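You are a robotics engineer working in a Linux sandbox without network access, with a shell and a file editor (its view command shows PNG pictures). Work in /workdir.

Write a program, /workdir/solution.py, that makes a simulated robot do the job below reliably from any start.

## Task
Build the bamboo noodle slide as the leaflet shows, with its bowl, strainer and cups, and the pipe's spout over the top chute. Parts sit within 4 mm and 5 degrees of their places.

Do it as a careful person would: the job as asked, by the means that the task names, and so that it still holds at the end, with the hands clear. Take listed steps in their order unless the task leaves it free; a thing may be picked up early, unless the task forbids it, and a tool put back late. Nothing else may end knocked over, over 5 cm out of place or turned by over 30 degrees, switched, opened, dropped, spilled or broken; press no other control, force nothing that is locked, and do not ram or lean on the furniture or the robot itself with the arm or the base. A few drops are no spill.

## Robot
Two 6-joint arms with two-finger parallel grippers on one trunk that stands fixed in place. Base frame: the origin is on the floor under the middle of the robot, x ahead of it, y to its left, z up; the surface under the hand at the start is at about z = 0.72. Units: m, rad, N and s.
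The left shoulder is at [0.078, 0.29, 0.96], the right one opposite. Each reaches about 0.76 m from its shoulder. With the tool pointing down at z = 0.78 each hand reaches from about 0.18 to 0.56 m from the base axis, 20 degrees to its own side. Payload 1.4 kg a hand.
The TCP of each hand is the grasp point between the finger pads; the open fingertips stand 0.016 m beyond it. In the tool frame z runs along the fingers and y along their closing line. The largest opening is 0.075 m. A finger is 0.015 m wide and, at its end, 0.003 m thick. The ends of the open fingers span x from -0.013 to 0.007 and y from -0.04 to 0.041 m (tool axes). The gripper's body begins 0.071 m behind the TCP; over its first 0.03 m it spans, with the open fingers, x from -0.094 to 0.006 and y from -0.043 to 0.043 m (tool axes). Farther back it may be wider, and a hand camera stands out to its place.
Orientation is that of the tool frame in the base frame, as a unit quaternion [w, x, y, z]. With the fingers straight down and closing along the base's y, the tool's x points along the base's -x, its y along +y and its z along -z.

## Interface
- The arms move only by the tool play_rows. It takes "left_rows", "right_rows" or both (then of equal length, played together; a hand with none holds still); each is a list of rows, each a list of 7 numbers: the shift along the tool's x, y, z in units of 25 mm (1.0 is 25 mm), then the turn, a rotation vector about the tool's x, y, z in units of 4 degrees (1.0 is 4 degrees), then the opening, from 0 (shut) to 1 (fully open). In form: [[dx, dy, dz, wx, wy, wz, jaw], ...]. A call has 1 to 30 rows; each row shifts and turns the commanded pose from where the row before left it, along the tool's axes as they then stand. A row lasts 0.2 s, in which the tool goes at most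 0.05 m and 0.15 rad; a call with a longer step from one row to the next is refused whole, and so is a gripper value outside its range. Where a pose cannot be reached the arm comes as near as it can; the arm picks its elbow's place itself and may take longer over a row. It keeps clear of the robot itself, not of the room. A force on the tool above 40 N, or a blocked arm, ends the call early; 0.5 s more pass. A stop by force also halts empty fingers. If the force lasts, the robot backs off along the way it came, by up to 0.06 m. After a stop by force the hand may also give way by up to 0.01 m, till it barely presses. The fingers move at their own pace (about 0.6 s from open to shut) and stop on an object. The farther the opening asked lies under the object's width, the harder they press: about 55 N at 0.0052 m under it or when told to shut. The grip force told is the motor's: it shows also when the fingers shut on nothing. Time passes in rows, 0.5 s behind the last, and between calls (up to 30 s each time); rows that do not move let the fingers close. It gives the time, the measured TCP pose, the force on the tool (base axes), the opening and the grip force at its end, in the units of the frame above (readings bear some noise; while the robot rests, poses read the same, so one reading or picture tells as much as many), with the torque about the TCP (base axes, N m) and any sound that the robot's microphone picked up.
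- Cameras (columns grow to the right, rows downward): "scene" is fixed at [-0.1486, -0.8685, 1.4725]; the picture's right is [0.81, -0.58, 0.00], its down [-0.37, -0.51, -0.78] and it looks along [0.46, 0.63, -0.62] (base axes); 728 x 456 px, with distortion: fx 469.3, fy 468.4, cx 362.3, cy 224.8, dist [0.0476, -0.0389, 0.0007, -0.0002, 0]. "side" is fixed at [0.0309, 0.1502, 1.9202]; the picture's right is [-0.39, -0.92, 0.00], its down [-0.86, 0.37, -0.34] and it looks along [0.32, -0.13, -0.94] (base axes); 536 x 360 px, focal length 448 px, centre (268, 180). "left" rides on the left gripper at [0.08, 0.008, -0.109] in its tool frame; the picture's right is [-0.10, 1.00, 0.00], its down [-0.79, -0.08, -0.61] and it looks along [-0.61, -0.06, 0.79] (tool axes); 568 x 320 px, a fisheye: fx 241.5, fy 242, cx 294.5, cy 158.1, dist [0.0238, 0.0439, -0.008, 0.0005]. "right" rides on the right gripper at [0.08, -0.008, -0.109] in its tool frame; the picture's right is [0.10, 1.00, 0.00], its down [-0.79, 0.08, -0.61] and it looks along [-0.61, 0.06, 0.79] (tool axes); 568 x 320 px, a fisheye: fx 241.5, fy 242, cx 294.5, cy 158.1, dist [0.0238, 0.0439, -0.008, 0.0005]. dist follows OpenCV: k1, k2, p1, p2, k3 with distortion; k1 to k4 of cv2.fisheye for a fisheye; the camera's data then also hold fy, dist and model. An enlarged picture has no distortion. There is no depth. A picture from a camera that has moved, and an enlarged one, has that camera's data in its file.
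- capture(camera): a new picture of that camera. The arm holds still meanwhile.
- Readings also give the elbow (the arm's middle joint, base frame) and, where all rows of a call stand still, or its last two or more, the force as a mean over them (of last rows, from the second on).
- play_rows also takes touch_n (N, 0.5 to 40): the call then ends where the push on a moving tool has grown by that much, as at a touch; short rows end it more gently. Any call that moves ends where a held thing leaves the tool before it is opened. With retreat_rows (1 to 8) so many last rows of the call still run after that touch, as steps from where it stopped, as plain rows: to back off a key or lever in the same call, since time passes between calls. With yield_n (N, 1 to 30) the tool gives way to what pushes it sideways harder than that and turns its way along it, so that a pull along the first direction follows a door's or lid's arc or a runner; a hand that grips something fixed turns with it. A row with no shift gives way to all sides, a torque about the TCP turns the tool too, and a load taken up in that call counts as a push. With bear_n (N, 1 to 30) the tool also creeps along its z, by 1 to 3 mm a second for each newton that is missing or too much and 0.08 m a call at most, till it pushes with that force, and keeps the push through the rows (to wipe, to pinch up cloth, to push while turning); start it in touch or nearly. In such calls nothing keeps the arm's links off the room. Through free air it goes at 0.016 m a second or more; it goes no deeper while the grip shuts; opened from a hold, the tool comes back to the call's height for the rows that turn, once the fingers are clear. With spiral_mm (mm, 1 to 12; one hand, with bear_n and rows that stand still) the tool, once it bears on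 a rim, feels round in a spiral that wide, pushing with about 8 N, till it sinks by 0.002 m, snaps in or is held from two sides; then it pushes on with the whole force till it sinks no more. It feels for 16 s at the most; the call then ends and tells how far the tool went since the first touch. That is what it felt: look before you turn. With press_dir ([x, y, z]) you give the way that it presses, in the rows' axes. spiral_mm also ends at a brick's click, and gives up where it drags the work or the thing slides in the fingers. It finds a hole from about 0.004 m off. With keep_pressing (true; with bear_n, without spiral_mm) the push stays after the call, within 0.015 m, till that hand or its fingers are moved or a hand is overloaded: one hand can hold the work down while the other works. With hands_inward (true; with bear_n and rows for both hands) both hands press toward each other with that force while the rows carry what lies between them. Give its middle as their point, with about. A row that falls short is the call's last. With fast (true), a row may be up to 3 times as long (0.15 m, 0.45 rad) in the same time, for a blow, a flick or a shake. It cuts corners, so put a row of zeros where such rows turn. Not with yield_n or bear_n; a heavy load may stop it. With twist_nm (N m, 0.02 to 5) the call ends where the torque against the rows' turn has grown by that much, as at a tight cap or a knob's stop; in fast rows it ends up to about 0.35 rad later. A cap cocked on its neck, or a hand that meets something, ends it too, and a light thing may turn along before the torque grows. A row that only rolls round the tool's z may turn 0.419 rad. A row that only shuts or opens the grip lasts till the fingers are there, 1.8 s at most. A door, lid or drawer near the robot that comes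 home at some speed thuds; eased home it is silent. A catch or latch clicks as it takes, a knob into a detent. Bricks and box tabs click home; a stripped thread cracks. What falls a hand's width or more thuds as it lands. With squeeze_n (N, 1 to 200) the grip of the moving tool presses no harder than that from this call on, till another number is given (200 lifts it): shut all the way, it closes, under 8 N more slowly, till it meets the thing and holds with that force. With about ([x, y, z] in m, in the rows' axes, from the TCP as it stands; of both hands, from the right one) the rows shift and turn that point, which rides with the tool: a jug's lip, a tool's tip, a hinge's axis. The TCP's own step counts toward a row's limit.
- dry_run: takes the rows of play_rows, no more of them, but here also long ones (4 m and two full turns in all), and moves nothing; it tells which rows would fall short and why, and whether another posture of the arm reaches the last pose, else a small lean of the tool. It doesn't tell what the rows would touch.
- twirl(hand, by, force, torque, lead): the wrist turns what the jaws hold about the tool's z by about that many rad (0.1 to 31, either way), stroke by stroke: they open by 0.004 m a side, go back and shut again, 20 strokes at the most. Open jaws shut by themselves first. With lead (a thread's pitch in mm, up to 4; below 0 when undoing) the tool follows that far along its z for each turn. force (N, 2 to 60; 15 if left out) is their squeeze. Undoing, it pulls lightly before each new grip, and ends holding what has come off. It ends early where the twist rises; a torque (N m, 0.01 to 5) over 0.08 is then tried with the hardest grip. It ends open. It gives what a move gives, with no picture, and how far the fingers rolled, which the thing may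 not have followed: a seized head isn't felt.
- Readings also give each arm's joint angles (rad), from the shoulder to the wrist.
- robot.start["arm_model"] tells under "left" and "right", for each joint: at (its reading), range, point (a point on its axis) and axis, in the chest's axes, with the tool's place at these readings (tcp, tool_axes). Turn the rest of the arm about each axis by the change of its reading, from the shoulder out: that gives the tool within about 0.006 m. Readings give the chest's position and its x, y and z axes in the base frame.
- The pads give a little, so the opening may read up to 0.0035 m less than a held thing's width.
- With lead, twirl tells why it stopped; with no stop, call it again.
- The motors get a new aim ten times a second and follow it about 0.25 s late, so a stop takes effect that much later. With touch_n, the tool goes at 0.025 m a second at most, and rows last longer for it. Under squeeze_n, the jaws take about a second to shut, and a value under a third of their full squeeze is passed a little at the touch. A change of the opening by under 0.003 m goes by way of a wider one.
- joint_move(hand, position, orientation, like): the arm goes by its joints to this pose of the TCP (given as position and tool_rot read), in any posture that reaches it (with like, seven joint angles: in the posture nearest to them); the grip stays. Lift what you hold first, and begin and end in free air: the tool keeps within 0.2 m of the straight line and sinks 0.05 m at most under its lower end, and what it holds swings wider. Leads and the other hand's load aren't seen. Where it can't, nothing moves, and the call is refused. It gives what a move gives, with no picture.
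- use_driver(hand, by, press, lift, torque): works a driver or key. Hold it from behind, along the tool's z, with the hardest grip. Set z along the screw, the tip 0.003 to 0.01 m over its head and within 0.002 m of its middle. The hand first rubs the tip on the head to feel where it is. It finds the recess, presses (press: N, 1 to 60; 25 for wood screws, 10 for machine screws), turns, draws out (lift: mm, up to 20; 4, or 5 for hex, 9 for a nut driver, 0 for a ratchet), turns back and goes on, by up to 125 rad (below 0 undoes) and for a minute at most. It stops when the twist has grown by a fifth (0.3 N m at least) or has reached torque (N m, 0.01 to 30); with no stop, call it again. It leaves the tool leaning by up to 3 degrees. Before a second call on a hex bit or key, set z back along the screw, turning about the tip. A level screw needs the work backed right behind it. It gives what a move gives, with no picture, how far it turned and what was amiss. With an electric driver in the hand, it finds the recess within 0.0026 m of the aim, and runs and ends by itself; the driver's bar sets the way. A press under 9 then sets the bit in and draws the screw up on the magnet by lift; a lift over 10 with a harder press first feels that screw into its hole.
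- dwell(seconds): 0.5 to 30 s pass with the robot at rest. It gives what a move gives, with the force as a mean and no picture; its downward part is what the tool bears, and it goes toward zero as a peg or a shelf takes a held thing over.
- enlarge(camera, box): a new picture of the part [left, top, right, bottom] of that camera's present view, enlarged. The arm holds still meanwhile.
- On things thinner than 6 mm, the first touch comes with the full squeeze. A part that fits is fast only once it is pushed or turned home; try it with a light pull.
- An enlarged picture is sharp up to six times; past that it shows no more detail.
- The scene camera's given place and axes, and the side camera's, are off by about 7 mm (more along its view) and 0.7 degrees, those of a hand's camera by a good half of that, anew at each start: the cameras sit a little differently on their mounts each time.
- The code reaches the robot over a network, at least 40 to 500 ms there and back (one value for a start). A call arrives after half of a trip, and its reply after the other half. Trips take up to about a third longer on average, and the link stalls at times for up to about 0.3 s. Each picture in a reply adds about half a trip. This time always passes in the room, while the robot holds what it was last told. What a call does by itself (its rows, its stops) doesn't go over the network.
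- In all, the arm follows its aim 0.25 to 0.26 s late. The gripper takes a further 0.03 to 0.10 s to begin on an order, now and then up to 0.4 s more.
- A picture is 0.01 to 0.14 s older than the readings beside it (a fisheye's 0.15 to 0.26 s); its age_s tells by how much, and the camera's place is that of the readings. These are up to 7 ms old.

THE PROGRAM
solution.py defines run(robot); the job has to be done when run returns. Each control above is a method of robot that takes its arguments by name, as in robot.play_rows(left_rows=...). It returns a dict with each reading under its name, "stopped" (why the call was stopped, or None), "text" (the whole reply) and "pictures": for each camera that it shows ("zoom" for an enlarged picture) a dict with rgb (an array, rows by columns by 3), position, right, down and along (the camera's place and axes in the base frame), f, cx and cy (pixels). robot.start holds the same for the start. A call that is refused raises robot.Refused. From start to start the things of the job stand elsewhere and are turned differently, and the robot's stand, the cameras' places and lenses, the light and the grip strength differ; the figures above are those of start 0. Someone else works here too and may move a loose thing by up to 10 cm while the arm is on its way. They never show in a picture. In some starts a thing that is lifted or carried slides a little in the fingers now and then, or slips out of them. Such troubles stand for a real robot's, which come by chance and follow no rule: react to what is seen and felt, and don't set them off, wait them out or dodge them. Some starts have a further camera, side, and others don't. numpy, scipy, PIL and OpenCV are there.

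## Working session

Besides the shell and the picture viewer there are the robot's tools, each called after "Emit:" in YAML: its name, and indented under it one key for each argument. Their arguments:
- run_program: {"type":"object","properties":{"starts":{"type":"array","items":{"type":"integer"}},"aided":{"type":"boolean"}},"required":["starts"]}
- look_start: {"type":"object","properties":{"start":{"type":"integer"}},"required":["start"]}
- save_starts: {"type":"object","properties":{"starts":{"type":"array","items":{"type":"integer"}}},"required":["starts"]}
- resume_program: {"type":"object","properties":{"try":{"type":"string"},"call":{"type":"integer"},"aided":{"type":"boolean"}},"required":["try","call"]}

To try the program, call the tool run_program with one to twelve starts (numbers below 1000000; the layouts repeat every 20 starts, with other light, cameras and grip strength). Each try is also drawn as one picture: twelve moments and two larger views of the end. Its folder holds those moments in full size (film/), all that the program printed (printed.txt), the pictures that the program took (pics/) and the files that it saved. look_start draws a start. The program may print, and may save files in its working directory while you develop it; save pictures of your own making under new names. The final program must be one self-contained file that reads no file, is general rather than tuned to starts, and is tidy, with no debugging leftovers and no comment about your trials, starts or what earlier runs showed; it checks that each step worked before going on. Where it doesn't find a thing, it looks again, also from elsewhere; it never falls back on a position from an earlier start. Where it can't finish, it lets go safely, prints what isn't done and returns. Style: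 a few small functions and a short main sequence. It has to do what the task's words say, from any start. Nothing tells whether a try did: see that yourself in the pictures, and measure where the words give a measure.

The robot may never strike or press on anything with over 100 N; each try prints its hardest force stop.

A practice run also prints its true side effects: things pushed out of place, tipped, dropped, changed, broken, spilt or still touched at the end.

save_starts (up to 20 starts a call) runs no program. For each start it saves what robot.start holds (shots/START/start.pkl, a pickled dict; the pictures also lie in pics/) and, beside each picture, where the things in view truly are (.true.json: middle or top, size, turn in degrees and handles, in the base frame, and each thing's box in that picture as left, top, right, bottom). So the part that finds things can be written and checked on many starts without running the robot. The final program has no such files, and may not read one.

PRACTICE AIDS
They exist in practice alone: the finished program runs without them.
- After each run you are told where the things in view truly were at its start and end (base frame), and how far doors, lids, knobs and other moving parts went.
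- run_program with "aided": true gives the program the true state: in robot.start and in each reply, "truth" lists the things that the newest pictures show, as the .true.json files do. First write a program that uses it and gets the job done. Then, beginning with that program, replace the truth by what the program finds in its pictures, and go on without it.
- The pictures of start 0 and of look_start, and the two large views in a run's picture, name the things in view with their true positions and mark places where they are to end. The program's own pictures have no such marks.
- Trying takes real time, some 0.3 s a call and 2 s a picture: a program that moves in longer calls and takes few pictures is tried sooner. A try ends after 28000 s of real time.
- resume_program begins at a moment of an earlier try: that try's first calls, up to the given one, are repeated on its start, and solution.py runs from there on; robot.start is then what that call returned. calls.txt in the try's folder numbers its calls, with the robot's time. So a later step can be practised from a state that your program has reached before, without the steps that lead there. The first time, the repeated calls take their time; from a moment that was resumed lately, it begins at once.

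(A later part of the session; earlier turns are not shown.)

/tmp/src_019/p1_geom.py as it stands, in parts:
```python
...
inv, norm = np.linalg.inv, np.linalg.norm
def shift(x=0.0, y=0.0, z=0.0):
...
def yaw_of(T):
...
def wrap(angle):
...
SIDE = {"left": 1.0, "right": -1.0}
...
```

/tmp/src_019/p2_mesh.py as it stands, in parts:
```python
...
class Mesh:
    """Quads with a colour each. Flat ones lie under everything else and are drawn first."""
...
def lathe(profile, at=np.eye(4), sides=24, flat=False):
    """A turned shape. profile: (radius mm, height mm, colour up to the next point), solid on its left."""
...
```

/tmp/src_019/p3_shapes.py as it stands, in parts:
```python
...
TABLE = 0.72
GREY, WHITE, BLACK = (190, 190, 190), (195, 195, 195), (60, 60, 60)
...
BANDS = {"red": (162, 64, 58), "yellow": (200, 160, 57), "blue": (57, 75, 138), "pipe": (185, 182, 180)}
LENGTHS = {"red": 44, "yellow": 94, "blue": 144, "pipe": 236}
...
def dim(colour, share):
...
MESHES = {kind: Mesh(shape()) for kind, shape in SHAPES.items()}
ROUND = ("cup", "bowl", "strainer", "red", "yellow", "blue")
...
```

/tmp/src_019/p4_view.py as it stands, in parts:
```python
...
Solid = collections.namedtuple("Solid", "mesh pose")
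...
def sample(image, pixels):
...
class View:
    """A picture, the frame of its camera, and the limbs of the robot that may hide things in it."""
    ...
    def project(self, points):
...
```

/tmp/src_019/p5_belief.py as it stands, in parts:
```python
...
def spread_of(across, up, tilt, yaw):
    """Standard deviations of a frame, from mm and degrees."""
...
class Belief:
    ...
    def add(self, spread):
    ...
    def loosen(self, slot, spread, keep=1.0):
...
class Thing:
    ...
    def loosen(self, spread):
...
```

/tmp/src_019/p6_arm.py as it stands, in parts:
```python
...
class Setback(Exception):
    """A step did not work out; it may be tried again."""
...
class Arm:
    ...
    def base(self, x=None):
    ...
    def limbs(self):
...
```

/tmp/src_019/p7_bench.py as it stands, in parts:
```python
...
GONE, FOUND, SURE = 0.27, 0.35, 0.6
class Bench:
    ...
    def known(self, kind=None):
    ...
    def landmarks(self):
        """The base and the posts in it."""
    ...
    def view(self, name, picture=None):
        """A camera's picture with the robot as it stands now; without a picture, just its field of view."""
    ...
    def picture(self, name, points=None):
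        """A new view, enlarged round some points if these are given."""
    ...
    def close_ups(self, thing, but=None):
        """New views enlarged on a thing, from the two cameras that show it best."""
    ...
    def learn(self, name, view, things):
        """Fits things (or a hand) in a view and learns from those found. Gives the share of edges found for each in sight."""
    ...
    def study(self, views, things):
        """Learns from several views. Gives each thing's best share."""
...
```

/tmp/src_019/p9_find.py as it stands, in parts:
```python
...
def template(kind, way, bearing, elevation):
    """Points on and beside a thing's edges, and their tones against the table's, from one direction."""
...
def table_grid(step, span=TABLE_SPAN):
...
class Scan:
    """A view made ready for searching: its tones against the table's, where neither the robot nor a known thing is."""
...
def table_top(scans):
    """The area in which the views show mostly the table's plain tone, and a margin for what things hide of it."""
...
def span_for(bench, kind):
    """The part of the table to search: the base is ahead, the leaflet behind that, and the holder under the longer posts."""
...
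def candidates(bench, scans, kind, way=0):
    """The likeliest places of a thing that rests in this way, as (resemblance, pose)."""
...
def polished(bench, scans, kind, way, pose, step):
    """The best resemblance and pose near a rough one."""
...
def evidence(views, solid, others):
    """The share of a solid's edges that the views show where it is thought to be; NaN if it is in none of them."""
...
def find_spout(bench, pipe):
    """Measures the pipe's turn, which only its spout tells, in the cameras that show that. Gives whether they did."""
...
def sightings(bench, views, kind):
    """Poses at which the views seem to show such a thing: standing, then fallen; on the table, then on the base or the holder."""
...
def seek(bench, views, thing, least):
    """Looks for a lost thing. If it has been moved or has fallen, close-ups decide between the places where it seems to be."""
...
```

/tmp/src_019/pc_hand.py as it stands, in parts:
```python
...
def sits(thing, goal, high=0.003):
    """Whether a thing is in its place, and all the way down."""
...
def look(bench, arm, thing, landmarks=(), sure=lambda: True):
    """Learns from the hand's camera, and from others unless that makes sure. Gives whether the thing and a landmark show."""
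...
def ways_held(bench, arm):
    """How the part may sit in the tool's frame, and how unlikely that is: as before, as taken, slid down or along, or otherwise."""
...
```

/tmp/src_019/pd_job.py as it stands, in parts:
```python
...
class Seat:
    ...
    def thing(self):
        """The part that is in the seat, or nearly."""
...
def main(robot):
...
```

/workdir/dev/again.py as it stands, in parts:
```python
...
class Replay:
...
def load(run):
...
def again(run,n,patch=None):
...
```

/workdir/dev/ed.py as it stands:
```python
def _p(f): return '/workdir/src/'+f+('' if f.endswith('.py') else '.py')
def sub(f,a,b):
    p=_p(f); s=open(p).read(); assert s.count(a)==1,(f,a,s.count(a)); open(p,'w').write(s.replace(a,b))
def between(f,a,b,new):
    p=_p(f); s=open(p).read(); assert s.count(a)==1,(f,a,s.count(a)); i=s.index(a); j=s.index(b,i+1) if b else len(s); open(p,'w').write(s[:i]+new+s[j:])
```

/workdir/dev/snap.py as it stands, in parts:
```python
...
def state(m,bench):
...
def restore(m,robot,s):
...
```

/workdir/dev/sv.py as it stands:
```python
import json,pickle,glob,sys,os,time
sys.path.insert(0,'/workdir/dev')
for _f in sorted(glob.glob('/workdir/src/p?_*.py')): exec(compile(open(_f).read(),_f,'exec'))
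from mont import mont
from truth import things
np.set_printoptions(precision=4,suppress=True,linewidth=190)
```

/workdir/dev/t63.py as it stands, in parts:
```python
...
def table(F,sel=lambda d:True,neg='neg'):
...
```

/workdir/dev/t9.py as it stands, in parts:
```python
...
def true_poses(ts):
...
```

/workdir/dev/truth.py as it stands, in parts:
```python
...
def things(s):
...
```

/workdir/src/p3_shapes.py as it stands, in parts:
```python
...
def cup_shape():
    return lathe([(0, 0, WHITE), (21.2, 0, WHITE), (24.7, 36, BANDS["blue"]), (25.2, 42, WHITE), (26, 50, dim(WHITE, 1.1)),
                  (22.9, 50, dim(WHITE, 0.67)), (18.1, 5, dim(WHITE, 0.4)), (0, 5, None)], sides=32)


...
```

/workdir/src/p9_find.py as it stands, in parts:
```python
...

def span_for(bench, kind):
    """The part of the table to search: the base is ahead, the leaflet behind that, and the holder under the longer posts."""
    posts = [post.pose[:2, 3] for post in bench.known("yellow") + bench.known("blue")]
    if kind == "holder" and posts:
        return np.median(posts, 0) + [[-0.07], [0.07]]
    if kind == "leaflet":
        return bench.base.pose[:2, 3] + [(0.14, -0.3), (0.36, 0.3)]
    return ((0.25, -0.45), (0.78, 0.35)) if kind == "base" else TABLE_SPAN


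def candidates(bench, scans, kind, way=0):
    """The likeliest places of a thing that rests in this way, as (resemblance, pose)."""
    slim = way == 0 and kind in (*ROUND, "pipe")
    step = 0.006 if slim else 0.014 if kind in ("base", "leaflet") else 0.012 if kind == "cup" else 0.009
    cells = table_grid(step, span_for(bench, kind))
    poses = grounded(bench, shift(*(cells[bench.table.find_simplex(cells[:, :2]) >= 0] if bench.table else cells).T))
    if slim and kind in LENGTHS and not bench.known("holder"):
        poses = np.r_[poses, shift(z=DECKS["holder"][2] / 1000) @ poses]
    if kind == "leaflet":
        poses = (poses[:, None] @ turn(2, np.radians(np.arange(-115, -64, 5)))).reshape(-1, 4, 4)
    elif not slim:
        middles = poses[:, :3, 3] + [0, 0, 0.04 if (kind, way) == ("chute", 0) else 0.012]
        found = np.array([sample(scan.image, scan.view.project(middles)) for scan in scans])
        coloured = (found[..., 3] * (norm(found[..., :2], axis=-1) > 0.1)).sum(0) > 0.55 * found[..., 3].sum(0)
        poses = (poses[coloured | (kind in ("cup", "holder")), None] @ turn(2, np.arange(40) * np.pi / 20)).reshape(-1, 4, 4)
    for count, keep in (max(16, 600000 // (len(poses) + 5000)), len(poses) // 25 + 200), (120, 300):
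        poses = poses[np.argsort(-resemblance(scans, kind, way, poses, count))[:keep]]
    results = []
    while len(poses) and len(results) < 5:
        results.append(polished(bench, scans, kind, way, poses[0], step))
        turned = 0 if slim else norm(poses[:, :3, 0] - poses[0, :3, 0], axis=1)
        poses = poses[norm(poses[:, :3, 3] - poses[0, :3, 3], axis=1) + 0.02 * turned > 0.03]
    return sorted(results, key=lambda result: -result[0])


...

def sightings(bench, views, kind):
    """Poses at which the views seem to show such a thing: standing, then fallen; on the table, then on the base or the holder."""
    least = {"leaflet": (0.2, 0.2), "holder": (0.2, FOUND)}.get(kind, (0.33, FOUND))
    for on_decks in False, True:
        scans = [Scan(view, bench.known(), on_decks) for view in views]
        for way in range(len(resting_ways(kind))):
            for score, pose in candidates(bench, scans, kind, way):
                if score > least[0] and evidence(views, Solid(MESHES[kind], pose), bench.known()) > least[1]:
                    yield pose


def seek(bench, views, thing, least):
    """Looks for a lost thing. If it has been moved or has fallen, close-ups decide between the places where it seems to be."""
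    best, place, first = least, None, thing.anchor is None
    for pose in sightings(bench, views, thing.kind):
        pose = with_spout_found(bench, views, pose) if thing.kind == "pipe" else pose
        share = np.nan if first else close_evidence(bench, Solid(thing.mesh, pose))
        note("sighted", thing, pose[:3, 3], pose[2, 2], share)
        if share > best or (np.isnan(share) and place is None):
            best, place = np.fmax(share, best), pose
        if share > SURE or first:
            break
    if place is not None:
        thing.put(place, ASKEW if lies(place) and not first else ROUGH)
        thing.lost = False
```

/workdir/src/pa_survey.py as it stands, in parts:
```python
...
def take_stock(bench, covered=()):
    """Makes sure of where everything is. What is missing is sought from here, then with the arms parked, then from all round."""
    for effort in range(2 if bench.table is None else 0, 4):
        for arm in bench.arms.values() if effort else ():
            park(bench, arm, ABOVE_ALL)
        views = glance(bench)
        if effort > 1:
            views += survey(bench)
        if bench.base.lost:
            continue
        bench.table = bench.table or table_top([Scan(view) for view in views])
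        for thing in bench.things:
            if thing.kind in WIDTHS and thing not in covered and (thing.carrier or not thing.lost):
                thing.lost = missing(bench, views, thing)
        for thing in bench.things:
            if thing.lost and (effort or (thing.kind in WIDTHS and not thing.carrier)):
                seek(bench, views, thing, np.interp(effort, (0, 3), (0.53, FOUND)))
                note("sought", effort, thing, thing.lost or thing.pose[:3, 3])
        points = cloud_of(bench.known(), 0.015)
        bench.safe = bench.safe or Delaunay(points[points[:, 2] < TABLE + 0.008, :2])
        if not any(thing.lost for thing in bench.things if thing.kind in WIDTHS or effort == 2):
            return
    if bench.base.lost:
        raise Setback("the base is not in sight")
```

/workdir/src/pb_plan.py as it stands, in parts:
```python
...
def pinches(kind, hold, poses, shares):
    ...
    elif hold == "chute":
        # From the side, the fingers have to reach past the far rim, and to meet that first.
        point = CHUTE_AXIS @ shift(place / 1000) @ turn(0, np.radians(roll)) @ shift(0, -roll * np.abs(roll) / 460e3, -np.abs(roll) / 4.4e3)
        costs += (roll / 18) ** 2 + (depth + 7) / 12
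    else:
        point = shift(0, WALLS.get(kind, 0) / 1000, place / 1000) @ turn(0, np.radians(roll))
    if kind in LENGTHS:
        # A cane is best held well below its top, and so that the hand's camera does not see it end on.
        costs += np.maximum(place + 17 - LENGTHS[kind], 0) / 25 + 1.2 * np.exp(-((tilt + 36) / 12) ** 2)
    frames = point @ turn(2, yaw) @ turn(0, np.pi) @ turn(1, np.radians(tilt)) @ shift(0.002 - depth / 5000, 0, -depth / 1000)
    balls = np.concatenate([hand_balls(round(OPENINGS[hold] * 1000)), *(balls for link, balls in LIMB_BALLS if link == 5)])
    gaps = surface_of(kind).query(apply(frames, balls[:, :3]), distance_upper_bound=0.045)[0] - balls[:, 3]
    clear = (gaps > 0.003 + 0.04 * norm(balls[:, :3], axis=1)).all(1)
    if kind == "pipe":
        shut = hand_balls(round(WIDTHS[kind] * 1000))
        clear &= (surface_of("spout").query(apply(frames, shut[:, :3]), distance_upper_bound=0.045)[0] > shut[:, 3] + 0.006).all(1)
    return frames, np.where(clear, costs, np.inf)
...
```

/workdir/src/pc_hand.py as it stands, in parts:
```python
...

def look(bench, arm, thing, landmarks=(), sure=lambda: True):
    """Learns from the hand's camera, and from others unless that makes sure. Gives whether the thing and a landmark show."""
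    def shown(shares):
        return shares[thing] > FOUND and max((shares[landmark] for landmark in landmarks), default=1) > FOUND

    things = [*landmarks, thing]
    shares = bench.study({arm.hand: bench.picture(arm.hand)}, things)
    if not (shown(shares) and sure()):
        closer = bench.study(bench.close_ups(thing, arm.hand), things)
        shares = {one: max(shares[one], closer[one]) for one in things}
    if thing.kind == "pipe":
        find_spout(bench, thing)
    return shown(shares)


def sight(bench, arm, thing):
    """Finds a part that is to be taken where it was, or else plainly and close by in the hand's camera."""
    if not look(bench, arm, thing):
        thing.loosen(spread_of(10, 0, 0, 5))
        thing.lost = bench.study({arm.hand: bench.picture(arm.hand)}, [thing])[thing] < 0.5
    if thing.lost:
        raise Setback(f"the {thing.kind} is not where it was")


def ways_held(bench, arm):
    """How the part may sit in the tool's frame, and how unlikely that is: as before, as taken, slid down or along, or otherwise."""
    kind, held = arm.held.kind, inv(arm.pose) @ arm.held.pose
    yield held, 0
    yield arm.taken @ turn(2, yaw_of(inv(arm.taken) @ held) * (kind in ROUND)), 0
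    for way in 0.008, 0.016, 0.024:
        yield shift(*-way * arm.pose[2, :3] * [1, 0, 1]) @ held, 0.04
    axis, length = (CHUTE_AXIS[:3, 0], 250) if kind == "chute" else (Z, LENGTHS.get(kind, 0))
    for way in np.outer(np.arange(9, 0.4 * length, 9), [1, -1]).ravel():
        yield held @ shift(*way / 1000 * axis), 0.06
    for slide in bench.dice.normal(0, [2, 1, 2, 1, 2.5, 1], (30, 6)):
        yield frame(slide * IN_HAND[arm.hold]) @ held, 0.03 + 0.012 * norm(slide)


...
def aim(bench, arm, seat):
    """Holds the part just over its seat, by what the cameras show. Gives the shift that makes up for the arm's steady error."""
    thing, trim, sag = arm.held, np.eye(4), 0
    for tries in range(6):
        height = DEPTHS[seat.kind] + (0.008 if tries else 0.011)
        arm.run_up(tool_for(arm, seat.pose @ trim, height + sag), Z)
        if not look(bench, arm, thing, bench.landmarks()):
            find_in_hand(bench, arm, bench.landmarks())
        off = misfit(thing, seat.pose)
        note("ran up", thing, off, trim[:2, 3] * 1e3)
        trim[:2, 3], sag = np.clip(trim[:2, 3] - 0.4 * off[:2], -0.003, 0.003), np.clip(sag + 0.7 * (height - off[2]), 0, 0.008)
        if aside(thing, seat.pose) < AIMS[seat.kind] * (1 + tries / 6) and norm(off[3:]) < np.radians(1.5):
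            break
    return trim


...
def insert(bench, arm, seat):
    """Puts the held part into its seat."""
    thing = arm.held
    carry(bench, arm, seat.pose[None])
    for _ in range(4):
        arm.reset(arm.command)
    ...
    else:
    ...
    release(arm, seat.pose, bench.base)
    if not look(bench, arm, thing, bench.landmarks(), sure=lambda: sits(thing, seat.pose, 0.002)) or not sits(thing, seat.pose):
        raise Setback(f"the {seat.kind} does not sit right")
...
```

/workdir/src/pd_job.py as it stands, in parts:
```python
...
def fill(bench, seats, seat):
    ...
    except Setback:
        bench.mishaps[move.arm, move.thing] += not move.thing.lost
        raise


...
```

View /tmp/v.png

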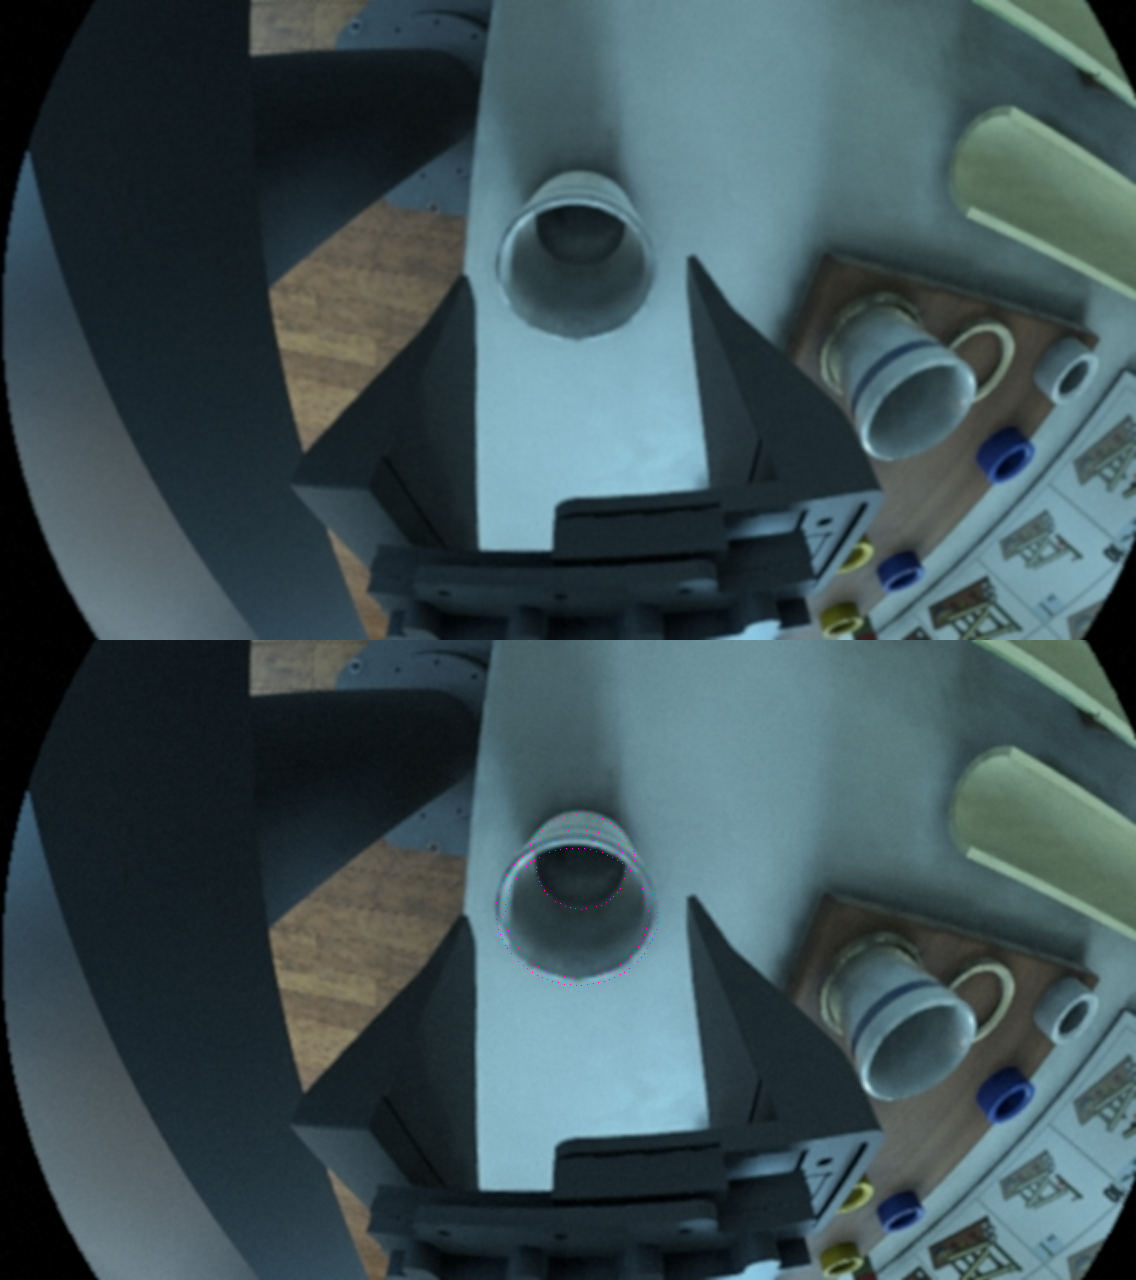

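```bash
cd /workdir/dev; export OMP_NUM_THREADS=1; cat > t69.py <<'E'
# cup colour variants on snapshots
import sv, sys, pickle, numpy as np, glob, os
from sv import *
from snap import restore
from again import Replay
sv.note=lambda *a:None
def cup(rim,inner,bottom,stripe=BANDS['blue']): return Mesh(lathe([(0, 0, WHITE), (21.2, 0, WHITE), (24.7, 36, stripe), (25.2, 42, WHITE), (26, 50, dim(WHITE, rim)),(22.9, 50, dim(WHITE, inner)), (18.1, 5, dim(WHITE, bottom)), (0, 5, None)], sides=32))
V=[cup(1.1,.67,.4),cup(1,.67,.4),cup(.95,.67,.4),cup(1,.75,.45),cup(1,.75,.45,(85,100,145)),cup(1,.8,.5,(105,115,150))]
R=[]
for f in sorted(glob.glob('/tmp/snap/01[78]*.pkl')):
    run=os.path.basename(f)[:-4]; S=pickle.load(open(f,'rb')); r=Replay('/workdir/runs/'+run,99999); seen=set()
    for s in S:
        if not any(w in (15,16) for w in s['which']) or (s['i'],s['name']) in seen or s['i']>130: continue
        seen.add((s['i'],s['name'])); pic=next(iter(r.log[s['pic']][2]['pictures'].values())); row=[]
        for off in (0,1):
          for M in V:
            B=restore(sv,r,s); ths=[B.things[w] for w in s['which']]; c=ths[-1]; c.mesh=M
            if off: c.offset=shift(.02,.015)@c.offset
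            row.append(B.learn(s['name'],B.view(s['name'],pic),ths).get(c,np.nan))
        R.append([s['name'] in SIDE,s['shares'][-1] or 0,*row])
R=np.array(R,float); R=R[np.isfinite(R).all(1)&(R[:,1]>.28)]
for hand in 1,0:
    A=R[R[:,0]==hand]; print(hand,len(A)); print(np.percentile(A[:,2:8],[2,10,50],axis=0).round(2)); print(np.percentile(A[:,8:],[50,90,98],axis=0).round(2))
E
time python t69.py
```

```text
1 227
[[0.35 0.37 0.37 0.37 0.38 0.38]
 [0.43 0.45 0.45 0.45 0.46 0.47]
 [0.54 0.56 0.56 0.56 0.56 0.57]]
[[0.13 0.13 0.14 0.14 0.14 0.15]
 [0.24 0.27 0.27 0.27 0.27 0.27]
 [0.65 0.64 0.64 0.64 0.65 0.65]]
0 35
[[0.41 0.36 0.36 0.36 0.42 0.42]
 [0.45 0.43 0.44 0.44 0.43 0.44]
 [0.55 0.56 0.56 0.57 0.57 0.58]]
[[0.13 0.13 0.13 0.13 0.14 0.15]
 [0.18 0.18 0.18 0.18 0.2  0.21]
 [0.2  0.2  0.22 0.2  0.24 0.27]]
real	2m39.529s
user	2m33.777s
sys	0m5.228s
```

```bash
cd /workdir/dev; cat > t70.py <<'E'
import glob,re,numpy as np,collections
from scipy.spatial.transform import Rotation as R
L={"red": 44, "yellow": 94, "blue": 144, "pipe": 236}; D=collections.defaultdict(list)
for f in sorted(glob.glob('/workdir/runs/01[789]_*/notes.txt')):
    cur=None
    for l in open(f):
        m=re.search(r'move (\w+) \w+ [\d.]+ (?:\w+ )?\[(.*)\]',l)
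        if m:
            v=np.array(m[2].replace('|','').split(),float); cur=None
            if m[1] in L:
                z=R.from_rotvec(v[3:],degrees=True).as_matrix()[:,2]; cur=(m[1],L[m[1]]-(v[2]+14*z[2]),np.degrees(np.arccos(-z[2]))); D[m[1],f[14:17]].append(cur[1])
        m=re.search(r'slid \[(.*)\]',l)
        if m and cur:
            v=np.array(m[1].replace('|','').split(),float)
            if np.linalg.norm(v[:3])>4: print(f[14:26],l.split()[0],cur[0],'overlap %.0f tilt %.0f'%cur[1:],v)
for k,v in sorted(D.items()): print(k,len(v),np.percentile(v,[0,10,25,50,75,100]).round())
E
python t70.py
```

```text
018_start200 264 yellow overlap 15 tilt 13 [-4.1  0.9  8.6  0.2 -0.6 -0.4]
018_start211 257 red overlap 13 tilt 47 [-4.2 -0.6 -2.6 -0.2  0.7 -0.2]
018_start211 505 pipe overlap 32 tilt 33 [-3.1 -3.1  0.8 -0.4  0.9  0.6]
018_start213 430 pipe overlap 50 tilt 29 [11.3 -0.1 15.5 -0.  -2.  -1.1]
018_start214 556 pipe overlap 90 tilt 80 [-0.8  4.7 -0.3 -0.1  0.1 -0.6]
018_start216 451 pipe overlap 101 tilt 45 [-13.2   2.3  10.1  -0.2   0.8  -0.6]
019_start300 382 blue overlap 24 tilt 16 [ 4.9 -0.4 13.1  0.5 -0.1 -0.4]
019_start318 357 yellow overlap 15 tilt 52 [ 4.5  0.2  1.5 -0.2  0.2 -0.9]
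019_start318 549 pipe overlap 100 tilt 72 [30.9 -2.3 10.1 -4.7  0.7 -2. ]
('blue', '017') 29 [ 8. 10. 13. 17. 33. 47.]
('blue', '018') 27 [ 7.  9. 12. 16. 18. 61.]
('blue', '019') 19 [ 8. 12. 15. 25. 30. 78.]
('pipe', '017') 26 [  9.  58.  68.  78. 109. 190.]
('pipe', '018') 23 [ 32.  45.  65.  85. 102. 117.]
('pipe', '019') 14 [  9.  64.  75.  84. 100. 112.]
('red', '017') 25 [ 8. 12. 14. 15. 17. 18.]
('red', '018') 26 [ 8. 14. 14. 16. 16. 17.]
('red', '019') 22 [ 9. 13. 15. 16. 17. 33.]
('yellow', '017') 25 [10. 11. 14. 17. 21. 33.]
('yellow', '018') 24 [ 9. 11. 13. 15. 17. 61.]
('yellow', '019') 19 [ 8. 14. 16. 19. 27. 47.]
```

```bash
cd /workdir/dev; cat > e3.py <<'E'
from ed import *
sub('pb_plan','costs += np.maximum(place + 17 - LENGTHS[kind], 0) / 25 +','costs += np.maximum(place + 8 - 0.9 * LENGTHS[kind], 0) / 12 +')
sub('p3_shapes','''(24.7, 36, BANDS["blue"]), (25.2, 42, WHITE), (26, 50, dim(WHITE, 1.1)),
                  (22.9, 50, dim(WHITE, 0.67)), (18.1, 5, dim(WHITE, 0.4))''','''(24.7, 36, (85, 100, 145)), (25.2, 42, WHITE), (26, 50, WHITE),
                  (22.9, 50, dim(WHITE, 0.75)), (18.1, 5, dim(WHITE, 0.45))''')
between('pc_hand','def look(','def ways_held(','''def look(bench, arm, thing, landmarks=(), sure=lambda: True):
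    """Learns from the hand's camera, and from others unless that makes sure. Gives how well the thing and a landmark show."""
    def shown(shares):
        return min(shares[thing], max((shares[landmark] for landmark in landmarks), default=1))

    things = [*landmarks, thing]
    shares = bench.study({arm.hand: bench.picture(arm.hand)}, things)
    if shown(shares) < FOUND or not sure():
        closer = bench.study(bench.close_ups(thing, arm.hand), things)
        shares = {one: max(shares[one], closer[one]) for one in things}
    if thing.kind == "pipe":
        find_spout(bench, thing)
    return shown(shares)


def sight(bench, arm, thing, least):
    """Finds a part that is to be taken where it was, or else plainly and close by in the hand's camera."""
    if look(bench, arm, thing) < least:
        thing.loosen(spread_of(10, 0, 0, 5))
        thing.lost = bench.study({arm.hand: bench.picture(arm.hand)}, [thing])[thing] < 0.5
    if thing.lost:
        raise Setback(f"the {thing.kind} is not where it was")


''')
sub('pc_hand','        sight(bench, arm, thing)\n','        sight(bench, arm, thing, GONE if tries else FOUND)\n')
sub('pc_hand','    if not look(bench, arm, thing):\n        thing.lost','    if look(bench, arm, thing) < FOUND:\n        thing.lost')
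sub('pc_hand','if not look(bench, arm, thing, bench.landmarks()):','if look(bench, arm, thing, bench.landmarks()) < FOUND:')
sub('pc_hand','if not look(bench, arm, thing, bench.landmarks(), sure=lambda: sits(thing, seat.pose, 0.002)) or','if look(bench, arm, thing, bench.landmarks(), sure=lambda: sits(thing, seat.pose, 0.002)) < FOUND or')
sub('pd_job','+= not move.thing.lost','+= 0.3 if move.thing.lost else 1')
E
PYTHONPATH=. python e3.py; grep -n "bench.table\|table_top" ../src/*.py; cat t13.py; cat t9.py
```

```text
../src/p9_find.py:101:def table_top(scans):
../src/p9_find.py:125:    poses = grounded(bench, shift(*(cells[bench.table.find_simplex(cells[:, :2]) >= 0] if bench.table else cells).T))
../src/pa_survey.py:81:    for effort in range(2 if bench.table is None else 0, 4):
../src/pa_survey.py:89:        bench.table = bench.table or table_top([Scan(view) for view in views])
from rp import *
for d in sys.argv[1:]:
    n=int(d.split('start')[1])%20; t=time.time(); b,vs=surveyed('/workdir/runs/'+d); TP=true_poses(things(n))
    B=[T for k,T in TP if k=='base'][0]; C=B@inv(b.base.pose); zs=vs[-3:]; vs=vs[:-3]; out=[]; b.table=table_top([Scan(v) for v in vs]); out.append(str(b.table.points.min(0).round(2))+str(b.table.points.max(0).round(2))); b.fixed=['scene']; b.picture=lambda n,p: zs[0]
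    for kind in KIT:
        th=Thing(b.belief,kind); b.things.append(th); seek(b,vs,th)
        if th.lost: out.append(kind+' LOST'); continue
        T=C@th.pose; ds=[(norm(T[:3,3]-U[:3,3]),U) for k,U in TP if k==kind]; o='%s %.2f'%(kind[:3],evidence(vs,th,[o for o in b.known() if o is not th]))
        if ds:
            e,U=min(ds,key=lambda x:x[0]); out.append(o+'(%d%s)'%(e*1e3,'' if kind in ROUND else ',%d°'%np.degrees(wrap(yaw_of(T)-yaw_of(U)))))
        else: out.append(o+'(%.3f,%.3f,%d)'%(T[0,3]-B[0,3],T[1,3]-B[1,3],np.degrees(yaw_of(T))))
    print(d,'%.0fs'%(time.time()-t),*out,flush=True)
    pickle.dump([(t.kind,C@t.pose) for t in b.known()],open(f'/workdir/dev/found_{n}.pkl','wb'))
from sv import *
KEY={'noodle':'base','short':'red','medium':'yellow','tall':'blue','bamboo water':'pipe','white':'cup','blue':'bowl','woven':'strainer','bamboo chute':'chute','cane':'holder'}
def true_poses(ts):
    out=[]
    for t in ts:
        m=[v for k,v in KEY.items() if t['name'].startswith(k)]
        if not m: continue
        m=m[0]; T=shift(*t['centre'][:2],t['foot_top_z'][0])@turn(2,np.radians(t['yaw']))
        if m=='pipe': T=T@shift(-.0225)
        if t['tilt']>60: T=shift(*t['centre'])@turn(2,np.radians(t['yaw']))@turn(0,np.pi/2*(-1 if t['yaw']==4 else 1))@shift(z=-.028)
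        out.append((m,T))
    return out
class Dummy:
    Refused=KeyError
    def __init__(s,n): s.start=pickle.load(open(f'/workdir/shots/{n}/start.pkl','rb'))
def synth(view,solids):
    sk=Sketch(view,solids); return np.clip(sk.colour[sk.faces],0,255).astype('u1')[:,:,::-1].copy()
def overlay(view,solids,k=1,which=None):
    im=cv2.resize(view.picture['rgb'][:,:,::-1],None,fx=k,fy=k,interpolation=cv2.INTER_CUBIC); sk=Sketch(view,solids)
    for i in range(len(solids)):
        p,n,s=sk.edges(i,3000)
        for u in view.project(apply(solids[i].pose,p)): cv2.circle(im,tuple(np.round((u+.5)*k-.5).astype(int)),int(k>=2),(255,0,255),-1)
    return im
if __name__=='__main__':
    b=Bench(Dummy(3))
    for m,T in true_poses(things(3)): b.add(m,T,np.zeros(6))
    def Q(q1,q2,q3,tilt,q5,q6): return np.array([q1,q2,q3,np.pi-tilt-q2-q3,np.pi/2+q5,q6])
    ims=[]
    for q in[Q(0,-.25,1.55,.5,.25,-.6),Q(-.2,.35,1.0,.35,-.2,1.3),Q(.15,.45,.85,.45,-.1,-1.7),Q(.75,.1,1.25,.4,-.45,.3),Q(.5,-.1,1.35,.5,.3,.9)]:
        for h in('right','left'):
            a=b.arms[h]; a.reading=q.copy(); a.command=q.copy()
        for h in('right','left'):
            a=b.arms[h]; P=np.concatenate([apply(s.pose,s.mesh.quads).reshape(-1,3) for s in a.limbs()[2:]+[a]])
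            print(h,q.round(2),a.pose[:3,3].round(2),'low %.3f ymax %.2f'%(P[:,2].min(),abs(P[:,1]).max()),'slack %.2f'%a.slack(q))
            v=b.view(h); v.blockers=v.blockers[:9] if h=='left' else v.blockers[9:]; ims.append(synth(v,b.things))
    mont(ims,4,'/workdir/v/m.png',.8)
```

```bash
cd /workdir/dev; cat > e4.py <<'E'
from ed import *
between('p9_find','def table_top(','def span_for(','''def table_top(scans):
    """The area in which the views show mostly the table's plain tone or glare, and a margin for what things hide of it."""
    cells = table_grid(0.02)
    found = np.array([sample(scan.image, scan.view.project(cells)) for scan in scans])
    plain = (norm(found[..., :2], axis=-1) < 0.13) | (found[..., 2] > 0.08)
    seen, plain = found[..., 3].sum(0), (found[..., 3] * plain).sum(0)
    area = ((seen > 0.9) & (plain > 0.7 * seen)).reshape(len(np.unique(cells[:, 0])), -1)
    return Delaunay(cells[binary_dilation(binary_opening(area, np.ones((3, 3))), iterations=5).ravel(), :2])


''')
sub('p9_find','''def candidates(bench, scans, kind, way=0):
    """The likeliest places of a thing that rests in this way, as (resemblance, pose)."""''','''def candidates(bench, scans, kind, way=0, area=None):
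    """The likeliest places of a thing that rests in this way, within an area if one is given, as (resemblance, pose)."""''')
sub('p9_find','''(cells[bench.table.find_simplex(cells[:, :2]) >= 0] if bench.table else cells)''','''(cells[area.find_simplex(cells[:, :2]) >= 0] if area else cells)''')
sub('p9_find','def sightings(bench, views, kind):','def sightings(bench, views, kind, area):')
sub('p9_find','candidates(bench, scans, kind, way):','candidates(bench, scans, kind, way, area):')
sub('p9_find','''def seek(bench, views, thing, least):
    """Looks for a lost thing. If it has been moved or has fallen, close-ups decide between the places where it seems to be."""
    best, place, first = least, None, thing.anchor is None
    for pose in sightings(bench, views, thing.kind):''','''def seek(bench, views, thing, effort):
    """Looks for a lost thing, the more widely and readily the greater the effort. Close-ups decide where a moved thing is."""
    best, place, first = np.interp(effort, (0, 3), (0.53, FOUND)), None, thing.anchor is None
    for pose in sightings(bench, views, thing.kind, bench.table if effort < 3 else None):''')
sub('pa_survey','seek(bench, views, thing, np.interp(effort, (0, 3), (0.53, FOUND)))','seek(bench, views, thing, effort)')
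E
PYTHONPATH=. python e4.py; cat > t71.py <<'E'
# first stock with the current source on logged replies
import sv, sys, time, numpy as np
from t9 import *
from again import Replay, truth
sv.note=lambda *a:None
class Done(Exception): pass
for run in sys.argv[1:]:
    r=Replay('/workdir/runs/'+run,99999); t0=time.time(); B=[]
    def stop(bench,*a): B.append(bench); raise Done
    sv.best_move=stop; ts=sv.take_stock
    def keep(bench,c=()): B.append(bench); return ts(bench,c)
    sv.take_stock=keep; end='ok'
    try: sv.main(r)
    except Done: pass
    except AssertionError as e: end='DIVERGED %s'%(e,)
    sv.take_stock=ts; b=B[-1]; TP=true_poses(things(int(run.split('start')[1])%20)); C=dict(TP)['base']@inv(b.base.pose); out=[]
    for th in b.things:
        if th.lost: out.append(th.kind+' LOST'); continue
        T=C@th.pose; ds=[(norm(T[:3,3]-U[:3,3]),U) for k,U in TP if k==th.kind]
        if ds:
            e,U=min(ds,key=lambda x:x[0]); y=0 if th.kind in ROUND else np.degrees(wrap(yaw_of(T)-yaw_of(U)))
            if e>.006 or abs(y)>8: out.append('%s(%d,%d)'%(th.kind,e*1e3,y))
    P=np.array([T[:2,3] for k,T in TP]); margin=min(m for m in (0,.02,.04,.06,.08,1) if m==1 or any((b.table.find_simplex(P+m*np.array(d))<0).any() for d in((1,0),(-1,0),(0,1),(0,-1))))
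    print(run,r.i,'%.0fs'%(time.time()-t0),end,'margin',margin,*out,flush=True)
E
export OMP_NUM_THREADS=1; cd ../runs; L=($(ls -d 019_* 018_* 017_* | grep -v -e 019_start308 -e 019_start314 | sort -r)); cd ../dev; (python t71.py ${L[@]:0:17} > /tmp/t71a.out 2>&1 &); (python t71.py ${L[@]:17} > /tmp/t71b.out 2>&1 &) ; sleep 570; cat /tmp/t71?.out
```

```text
019_start319 28 58s ok margin 1
019_start318 28 63s ok margin 1 blue(6,0) holder(7,0) bowl(9,0) red(6,0)
019_start316 29 59s ok margin 1
019_start315 52 93s ok margin 1 pipe(1,-18)
019_start312 29 62s ok margin 1 pipe(3,-20)
019_start310 29 64s ok margin 1
019_start306 28 87s DIVERGED (28, 'joint_move', 'capture') margin 0.08 yellow(7,0) yellow(6,0) holder(6,0) pipe(5,12) bowl(8,0) cup LOST
019_start305 26 58s ok margin 1 chute(6,-1) yellow(8,0) blue(7,0) blue(9,0) holder(7,0) pipe(10,-3) bowl(13,0) red(8,0) red(7,0)
018_start207 29 61s ok margin 1 chute(6,0) pipe(7,4)
018_start203 26 64s ok margin 1
018_start202 29 52s ok margin 1 bowl(10,0)
018_start201 29 62s ok margin 1 bowl(6,0)
018_start200 28 55s ok margin 0.08
017_start119 29 57s ok margin 1
017_start118 28 62s ok margin 1 yellow(7,0) blue(6,0) blue(7,0) holder(8,0) pipe(7,-6) bowl(11,0) red(7,0) red(6,0)
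017_start117 27 61s ok margin 1
```

```bash
cd /workdir/dev; export OMP_NUM_THREADS=1; grep -E "sought [23].*True" ../runs/01[789]_*/notes.txt | awk '$1~/:[0-9]{1,2}$/' | cut -c9-80 | head -20; cat > t72.py <<'E'
from again import *
import sv
from snap import state,restore
m,b,loc,r=again('019_start306',28)
B=restore(sv,r,state(m,b)); views=[sv.View(v.picture,v.pose,v.blockers) for v in loc.get('views',[])]
print(len(views))
E
sleep 420; cat /tmp/t71?.out | tail -n +9 | sort
```

```text
017_start105/notes.txt:24 57s sought 2 holder True
017_start105/notes.txt:49 161s sought 3 holder True
017_start110/notes.txt:27 64s sought 2 holder True
017_start110/notes.txt:52 167s sought 3 holder True
017_start117/notes.txt:25 57s sought 2 holder True
017_start117/notes.txt:51 165s sought 3 holder True
017_start118/notes.txt:26 62s sought 2 holder True
017_start118/notes.txt:52 170s sought 3 holder True
019_start304/notes.txt:80 236s sought 2 cup True
019_start310/notes.txt:29 64s sought 2 red True
019_start310/notes.txt:52 173s sought 3 red True
019_start315/notes.txt:28 65s sought 2 cup True
017_start102 26 50s ok margin 1 bowl(7,0)
017_start104 29 49s ok margin 1 bowl(6,0) red(27,0)
017_start105 26 56s ok margin 1 strainer(7,0) yellow(7,0) yellow(8,0) blue(8,0) blue(6,0) holder(9,0) pipe(12,-2) bowl(14,0) red(9,0) red(12,0) cup(7,0)
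017_start107 29 53s ok margin 1
017_start110 29 59s ok margin 1 pipe(1,9)
017_start111 29 52s ok margin 1 chute(6,0) pipe(2,8)
017_start112 29 49s ok margin 1
017_start113 29 49s ok margin 1 pipe(2,16)
017_start115 27 94s DIVERGED (27, 'joint_move', 'capture') margin 1 cup LOST
017_start117 27 61s ok margin 1
017_start118 28 62s ok margin 1 yellow(7,0) blue(6,0) blue(7,0) holder(8,0) pipe(7,-6) bowl(11,0) red(7,0) red(6,0)
017_start119 29 57s ok margin 1
018_start200 28 55s ok margin 0.08
018_start201 29 62s ok margin 1 bowl(6,0)
018_start202 29 52s ok margin 1 bowl(10,0)
018_start203 26 64s ok margin 1
018_start207 29 61s ok margin 1 chute(6,0) pipe(7,4)
018_start211 29 52s ok margin 1
018_start213 29 55s ok margin 1
018_start214 29 58s ok margin 1 pipe(0,-14)
018_start216 28 57s ok margin 1 pipe(6,5) bowl(7,0)
018_start217 31 75s DIVERGED (31, 'joint_move', 'capture') margin 1 strainer(6,0) yellow(6,0) blue(7,0) blue(6,0) pipe(11,2) red(9,0) cup LOST
019_start300 26 46s ok margin 0.08
019_start304 29 59s ok margin 1
```

```bash
cd /workdir/dev; export OMP_NUM_THREADS=1; sleep 100; cat /tmp/t71?.out | grep -c . ; grep -h -E "LOST" /tmp/t71?.out; cat > t72.py <<'E'
# cache state at the first cup search
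import sv, sys, time, numpy as np, os
from t9 import *
from again import Replay
from snap import state
sv.note=lambda *a:None
class Done(Exception): pass
os.makedirs('/tmp/cups',exist_ok=True)
seek0=sv.seek
for run in sys.argv[1:]:
    r=Replay('/workdir/runs/'+run,99999)
    def seek(bench,views,thing,effort):
        if thing.kind=='cup':
            pickle.dump(dict(state=state(sv,bench),start=r.start,views=[(v.picture,v.pose,[(None,s.pose) for s in v.blockers],[a.gap for a in bench.arms.values()]) for v in views]),open('/tmp/cups/%s.pkl'%run,'wb')); raise Done
        return seek0(bench,views,thing,effort)
    sv.seek=seek
    try: sv.main(r)
    except Done: print(run,flush=True)
E
(python t72.py 019_start306 017_start115 018_start217 019_start319 018_start209 &  python t72.py 019_start315 019_start305 019_start310 017_start105 018_start200; wait)
```

```text
33
019_start306 28 87s DIVERGED (28, 'joint_move', 'capture') margin 0.08 yellow(7,0) yellow(6,0) holder(6,0) pipe(5,12) bowl(8,0) cup LOST
018_start217 31 75s DIVERGED (31, 'joint_move', 'capture') margin 1 strainer(6,0) yellow(6,0) blue(7,0) blue(6,0) pipe(11,2) red(9,0) cup LOST
017_start115 27 94s DIVERGED (27, 'joint_move', 'capture') margin 1 cup LOST
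019_start306
019_start315
019_start305
017_start115
018_start217
019_start310
019_start319
017_start105
018_start209
018_start200
```

```bash
cd /workdir/dev; export OMP_NUM_THREADS=1; cat > t73.py <<'E'
import sv, sys, time, numpy as np, os, types
from t9 import *
from snap import restore
sv.note=lambda *a:None
def cup(rim,inner,bottom,stripe=BANDS['blue']): return Mesh(lathe([(0, 0, WHITE), (21.2, 0, WHITE), (24.7, 36, stripe), (25.2, 42, WHITE), (26, 50, dim(WHITE, rim)),(22.9, 50, dim(WHITE, inner)), (18.1, 5, dim(WHITE, bottom)), (0, 5, None)], sides=32))
def load(run):
    d=pickle.load(open('/tmp/cups/%s.pkl'%run,'rb')); b=restore(sv,types.SimpleNamespace(start=d['start']),d['state'])
    meshes=[s.mesh for a in b.arms.values() for s in (a,*a.limbs())]
    views=[View(p,T,[Solid(m,P) for m,(_,P) in zip(meshes,bl)]) for p,T,bl,_ in d['views']]
    TP=true_poses(things(int(run.split('start')[1])%20)); C=b.base.pose@inv(dict(TP)['base'])
    return b,views,[C@T for k,T in TP if k=='cup']
if __name__=='__main__':
  V=[cup(1.1,.67,.4),cup(1,.75,.45,(85,100,145))]
  for run in sys.argv[1:]:
    b,views,cups=load(run); scans=[Scan(v,b.known()) for v in views]
    for M in V:
        MESHES['cup']=M; template.cache_clear(); out=[]
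        for T in cups:
            s,P=polished(b,scans,'cup',0,shift(*T[:2,3],TABLE),.006); out.append('true %.2f %.2f'%(s,evidence(views,Solid(M,P),b.known())))
        for s,P in candidates(b,scans,'cup',0,b.table): out.append('%s%.2f/%.2f'%('*' if min(norm((P-T)[:2,3]) for T in cups)<.012 else '',s,evidence(views,Solid(M,P),b.known())))
        print(run,*out,flush=True)
E
(python t73.py 019_start306 017_start115 018_start217 019_start319 018_start209 > /tmp/a &  python t73.py 019_start315 019_start305 019_start310 017_start105 018_start200 > /tmp/b; wait); cat /tmp/a /tmp/b
```

```text
019_start306 true 0.38 0.45 true 0.50 0.48 *0.50/0.47 *0.38/0.48 0.26/0.19 0.23/0.17 0.22/0.16
019_start306 true 0.31 0.43 true 0.43 0.51 *0.43/0.52 0.32/0.24 0.32/0.19 0.29/0.19 0.29/0.17
017_start115 true 0.32 0.44 true 0.39 0.45 *0.39/0.47 *0.32/0.43 0.30/0.19 0.30/0.26 0.28/0.23
017_start115 true 0.28 0.41 true 0.35 0.47 0.37/0.22 0.35/0.25 *0.35/0.47 0.33/0.23 0.30/0.24
018_start217 true 0.46 0.51 true 0.37 0.47 *0.46/0.52 *0.37/0.46 0.34/0.22 0.32/0.21 0.30/0.19
018_start217 true 0.42 0.47 true 0.31 0.53 *0.42/0.51 0.37/0.23 0.36/0.23 0.32/0.12 *0.31/0.52
019_start319 true 0.45 0.45 true 0.57 0.50 *0.57/0.48 *0.45/0.45 0.34/0.21 0.33/0.20 0.28/0.21
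019_start319 true 0.40 0.46 true 0.51 0.47 *0.51/0.50 *0.40/0.47 0.38/0.24 0.36/0.22 0.35/0.26
018_start209 true 0.56 0.46 true 0.55 0.53 *0.56/0.49 *0.55/0.55 0.35/0.25 0.32/0.20 0.25/0.17
018_start209 true 0.49 0.54 true 0.47 0.57 *0.49/0.54 *0.47/0.58 0.37/0.25 0.33/0.22 0.33/0.21
019_start315 true 0.30 0.40 true 0.38 0.46 *0.38/0.46 *0.30/0.42 0.28/0.21 0.24/0.22 0.22/0.22
019_start315 true 0.26 0.37 true 0.34 0.47 *0.34/0.49 0.32/0.22 0.32/0.19 0.29/0.20 0.27/0.19
019_start305 true 0.46 0.53 true 0.44 0.52 *0.46/0.51 *0.44/0.52 0.34/0.25 0.32/0.21 0.31/0.25
019_start305 true 0.42 0.58 true 0.39 0.57 *0.42/0.58 *0.39/0.56 0.37/0.17 0.36/0.24 0.35/0.24
019_start310 true 0.41 0.50 true 0.40 0.52 *0.41/0.48 *0.40/0.51 0.32/0.22 0.21/0.24 0.21/0.21
019_start310 true 0.37 0.47 true 0.36 0.47 *0.37/0.45 *0.36/0.48 0.32/0.21 0.25/0.25 0.24/0.28
017_start105 true 0.51 0.47 true 0.46 0.48 *0.51/0.48 *0.46/0.48 0.31/0.18 0.31/0.23 0.28/0.15
017_start105 true 0.45 0.55 true 0.40 0.53 *0.45/0.55 *0.40/0.54 0.33/0.25 0.33/0.18 0.32/0.22
018_start200 true 0.45 0.42 true 0.49 0.51 *0.49/0.50 *0.45/0.42 0.32/0.22 0.31/0.27 0.30/0.21
018_start200 true 0.35 0.43 true 0.43 0.55 *0.43/0.56 *0.35/0.41 0.34/0.42 0.33/0.11 0.31/0.22
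```

```bash
cd /workdir/dev; export OMP_NUM_THREADS=1; cat > t74.py <<'E'
from t73 import *
import glob,itertools
def cup(outer,rim,inner,bottom,stripe): 
    W=dim(WHITE,outer); return Mesh(lathe([(0, 0, W), (21.2, 0, W), (24.7, 36, stripe), (25.2, 42, W), (26, 50, dim(WHITE, rim)),(22.9, 50, dim(WHITE, inner)), (18.1, 5, dim(WHITE, bottom)), (0, 5, None)], sides=32))
D=[]
for f in sorted(glob.glob('/tmp/cups/*.pkl')):
    b,views,cups=load(os.path.basename(f)[:-4]); scans=[Scan(v,b.known()) for v in views]
    MESHES['cup']=cup(1,1.1,.67,.4,BANDS['blue']); template.cache_clear()
    D.append((b,views,scans,[polished(b,scans,'cup',0,shift(*T[:2,3],TABLE),.006)[1] for T in cups]))
B0,B1,B2=BANDS['blue'],(85,100,145),(70,80,115)
P=[(1,1.1,.67,.4,B0),(1,1,.67,.4,B0),(.85,1,.67,.4,B0),(.75,1,.6,.35,B0),(.85,1,.6,.35,B2),(.75,.95,.55,.3,B2),(.9,1,.6,.3,B2),(1,1,.6,.3,B2),(.85,1.1,.6,.35,B2),(.65,.9,.5,.3,dim(B2,.8))]
for p in P[int(sys.argv[1])::2]:
    MESHES['cup']=M=cup(*p); template.cache_clear(); R=[];F=[]
    for b,views,scans,cups in D:
        for T in cups: s,Q=polished(b,scans,'cup',0,T,.003); R.append((s,evidence(views,Solid(M,Q),b.known())))
        s,Q=next((s,Q) for s,Q in candidates(b,scans,'cup',0,b.table) if min(norm((Q-T)[:2,3]) for T in cups)>.03); F.append((s,evidence(views,Solid(M,Q),b.known())))
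    R,F=np.array(R),np.array(F); print(p,'true',np.percentile(R,[0,15,50],axis=0).T.round(2).tolist(),'false',np.percentile(F,[50,100],axis=0).T.round(2).tolist(),'worst gap %.2f'%(R[:,0].reshape(-1,2).min(1)-F[:,0]).min(),flush=True)
E
(python t74.py 0 > /tmp/a &  python t74.py 1 > /tmp/b; wait); cat /tmp/a /tmp/b
```

```text
(1, 1.1, 0.67, 0.4, (57, 75, 138)) true [[0.3, 0.38, 0.45], [0.39, 0.44, 0.48]] false [[0.32, 0.35], [0.22, 0.25]] worst gap 0.02
(0.85, 1, 0.67, 0.4, (57, 75, 138)) true [[0.26, 0.33, 0.41], [0.37, 0.43, 0.49]] false [[0.35, 0.39], [0.23, 0.34]] worst gap -0.07
(0.85, 1, 0.6, 0.35, (70, 80, 115)) true [[0.27, 0.35, 0.43], [0.37, 0.44, 0.5]] false [[0.37, 0.4], [0.24, 0.28]] worst gap -0.11
(0.9, 1, 0.6, 0.3, (70, 80, 115)) true [[0.28, 0.36, 0.46], [0.37, 0.43, 0.49]] false [[0.37, 0.41], [0.23, 0.27]] worst gap -0.11
(0.85, 1.1, 0.6, 0.35, (70, 80, 115)) true [[0.29, 0.39, 0.46], [0.42, 0.44, 0.48]] false [[0.34, 0.39], [0.22, 0.26]] worst gap -0.01
(1, 1, 0.67, 0.4, (57, 75, 138)) true [[0.28, 0.34, 0.43], [0.37, 0.43, 0.49]] false [[0.35, 0.39], [0.23, 0.38]] worst gap -0.09
(0.75, 1, 0.6, 0.35, (57, 75, 138)) true [[0.26, 0.34, 0.42], [0.36, 0.42, 0.49]] false [[0.35, 0.39], [0.22, 0.26]] worst gap -0.06
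(0.75, 0.95, 0.55, 0.3, (70, 80, 115)) true [[0.25, 0.35, 0.43], [0.36, 0.44, 0.49]] false [[0.38, 0.4], [0.23, 0.28]] worst gap -0.12
(1, 1, 0.6, 0.3, (70, 80, 115)) true [[0.3, 0.37, 0.47], [0.37, 0.43, 0.49]] false [[0.37, 0.43], [0.22, 0.28]] worst gap -0.11
(0.65, 0.9, 0.5, 0.3, (56.0, 64.0, 92.0)) true [[0.23, 0.33, 0.4], [0.36, 0.43, 0.5]] false [[0.39, 0.41], [0.22, 0.27]] worst gap -0.13
```

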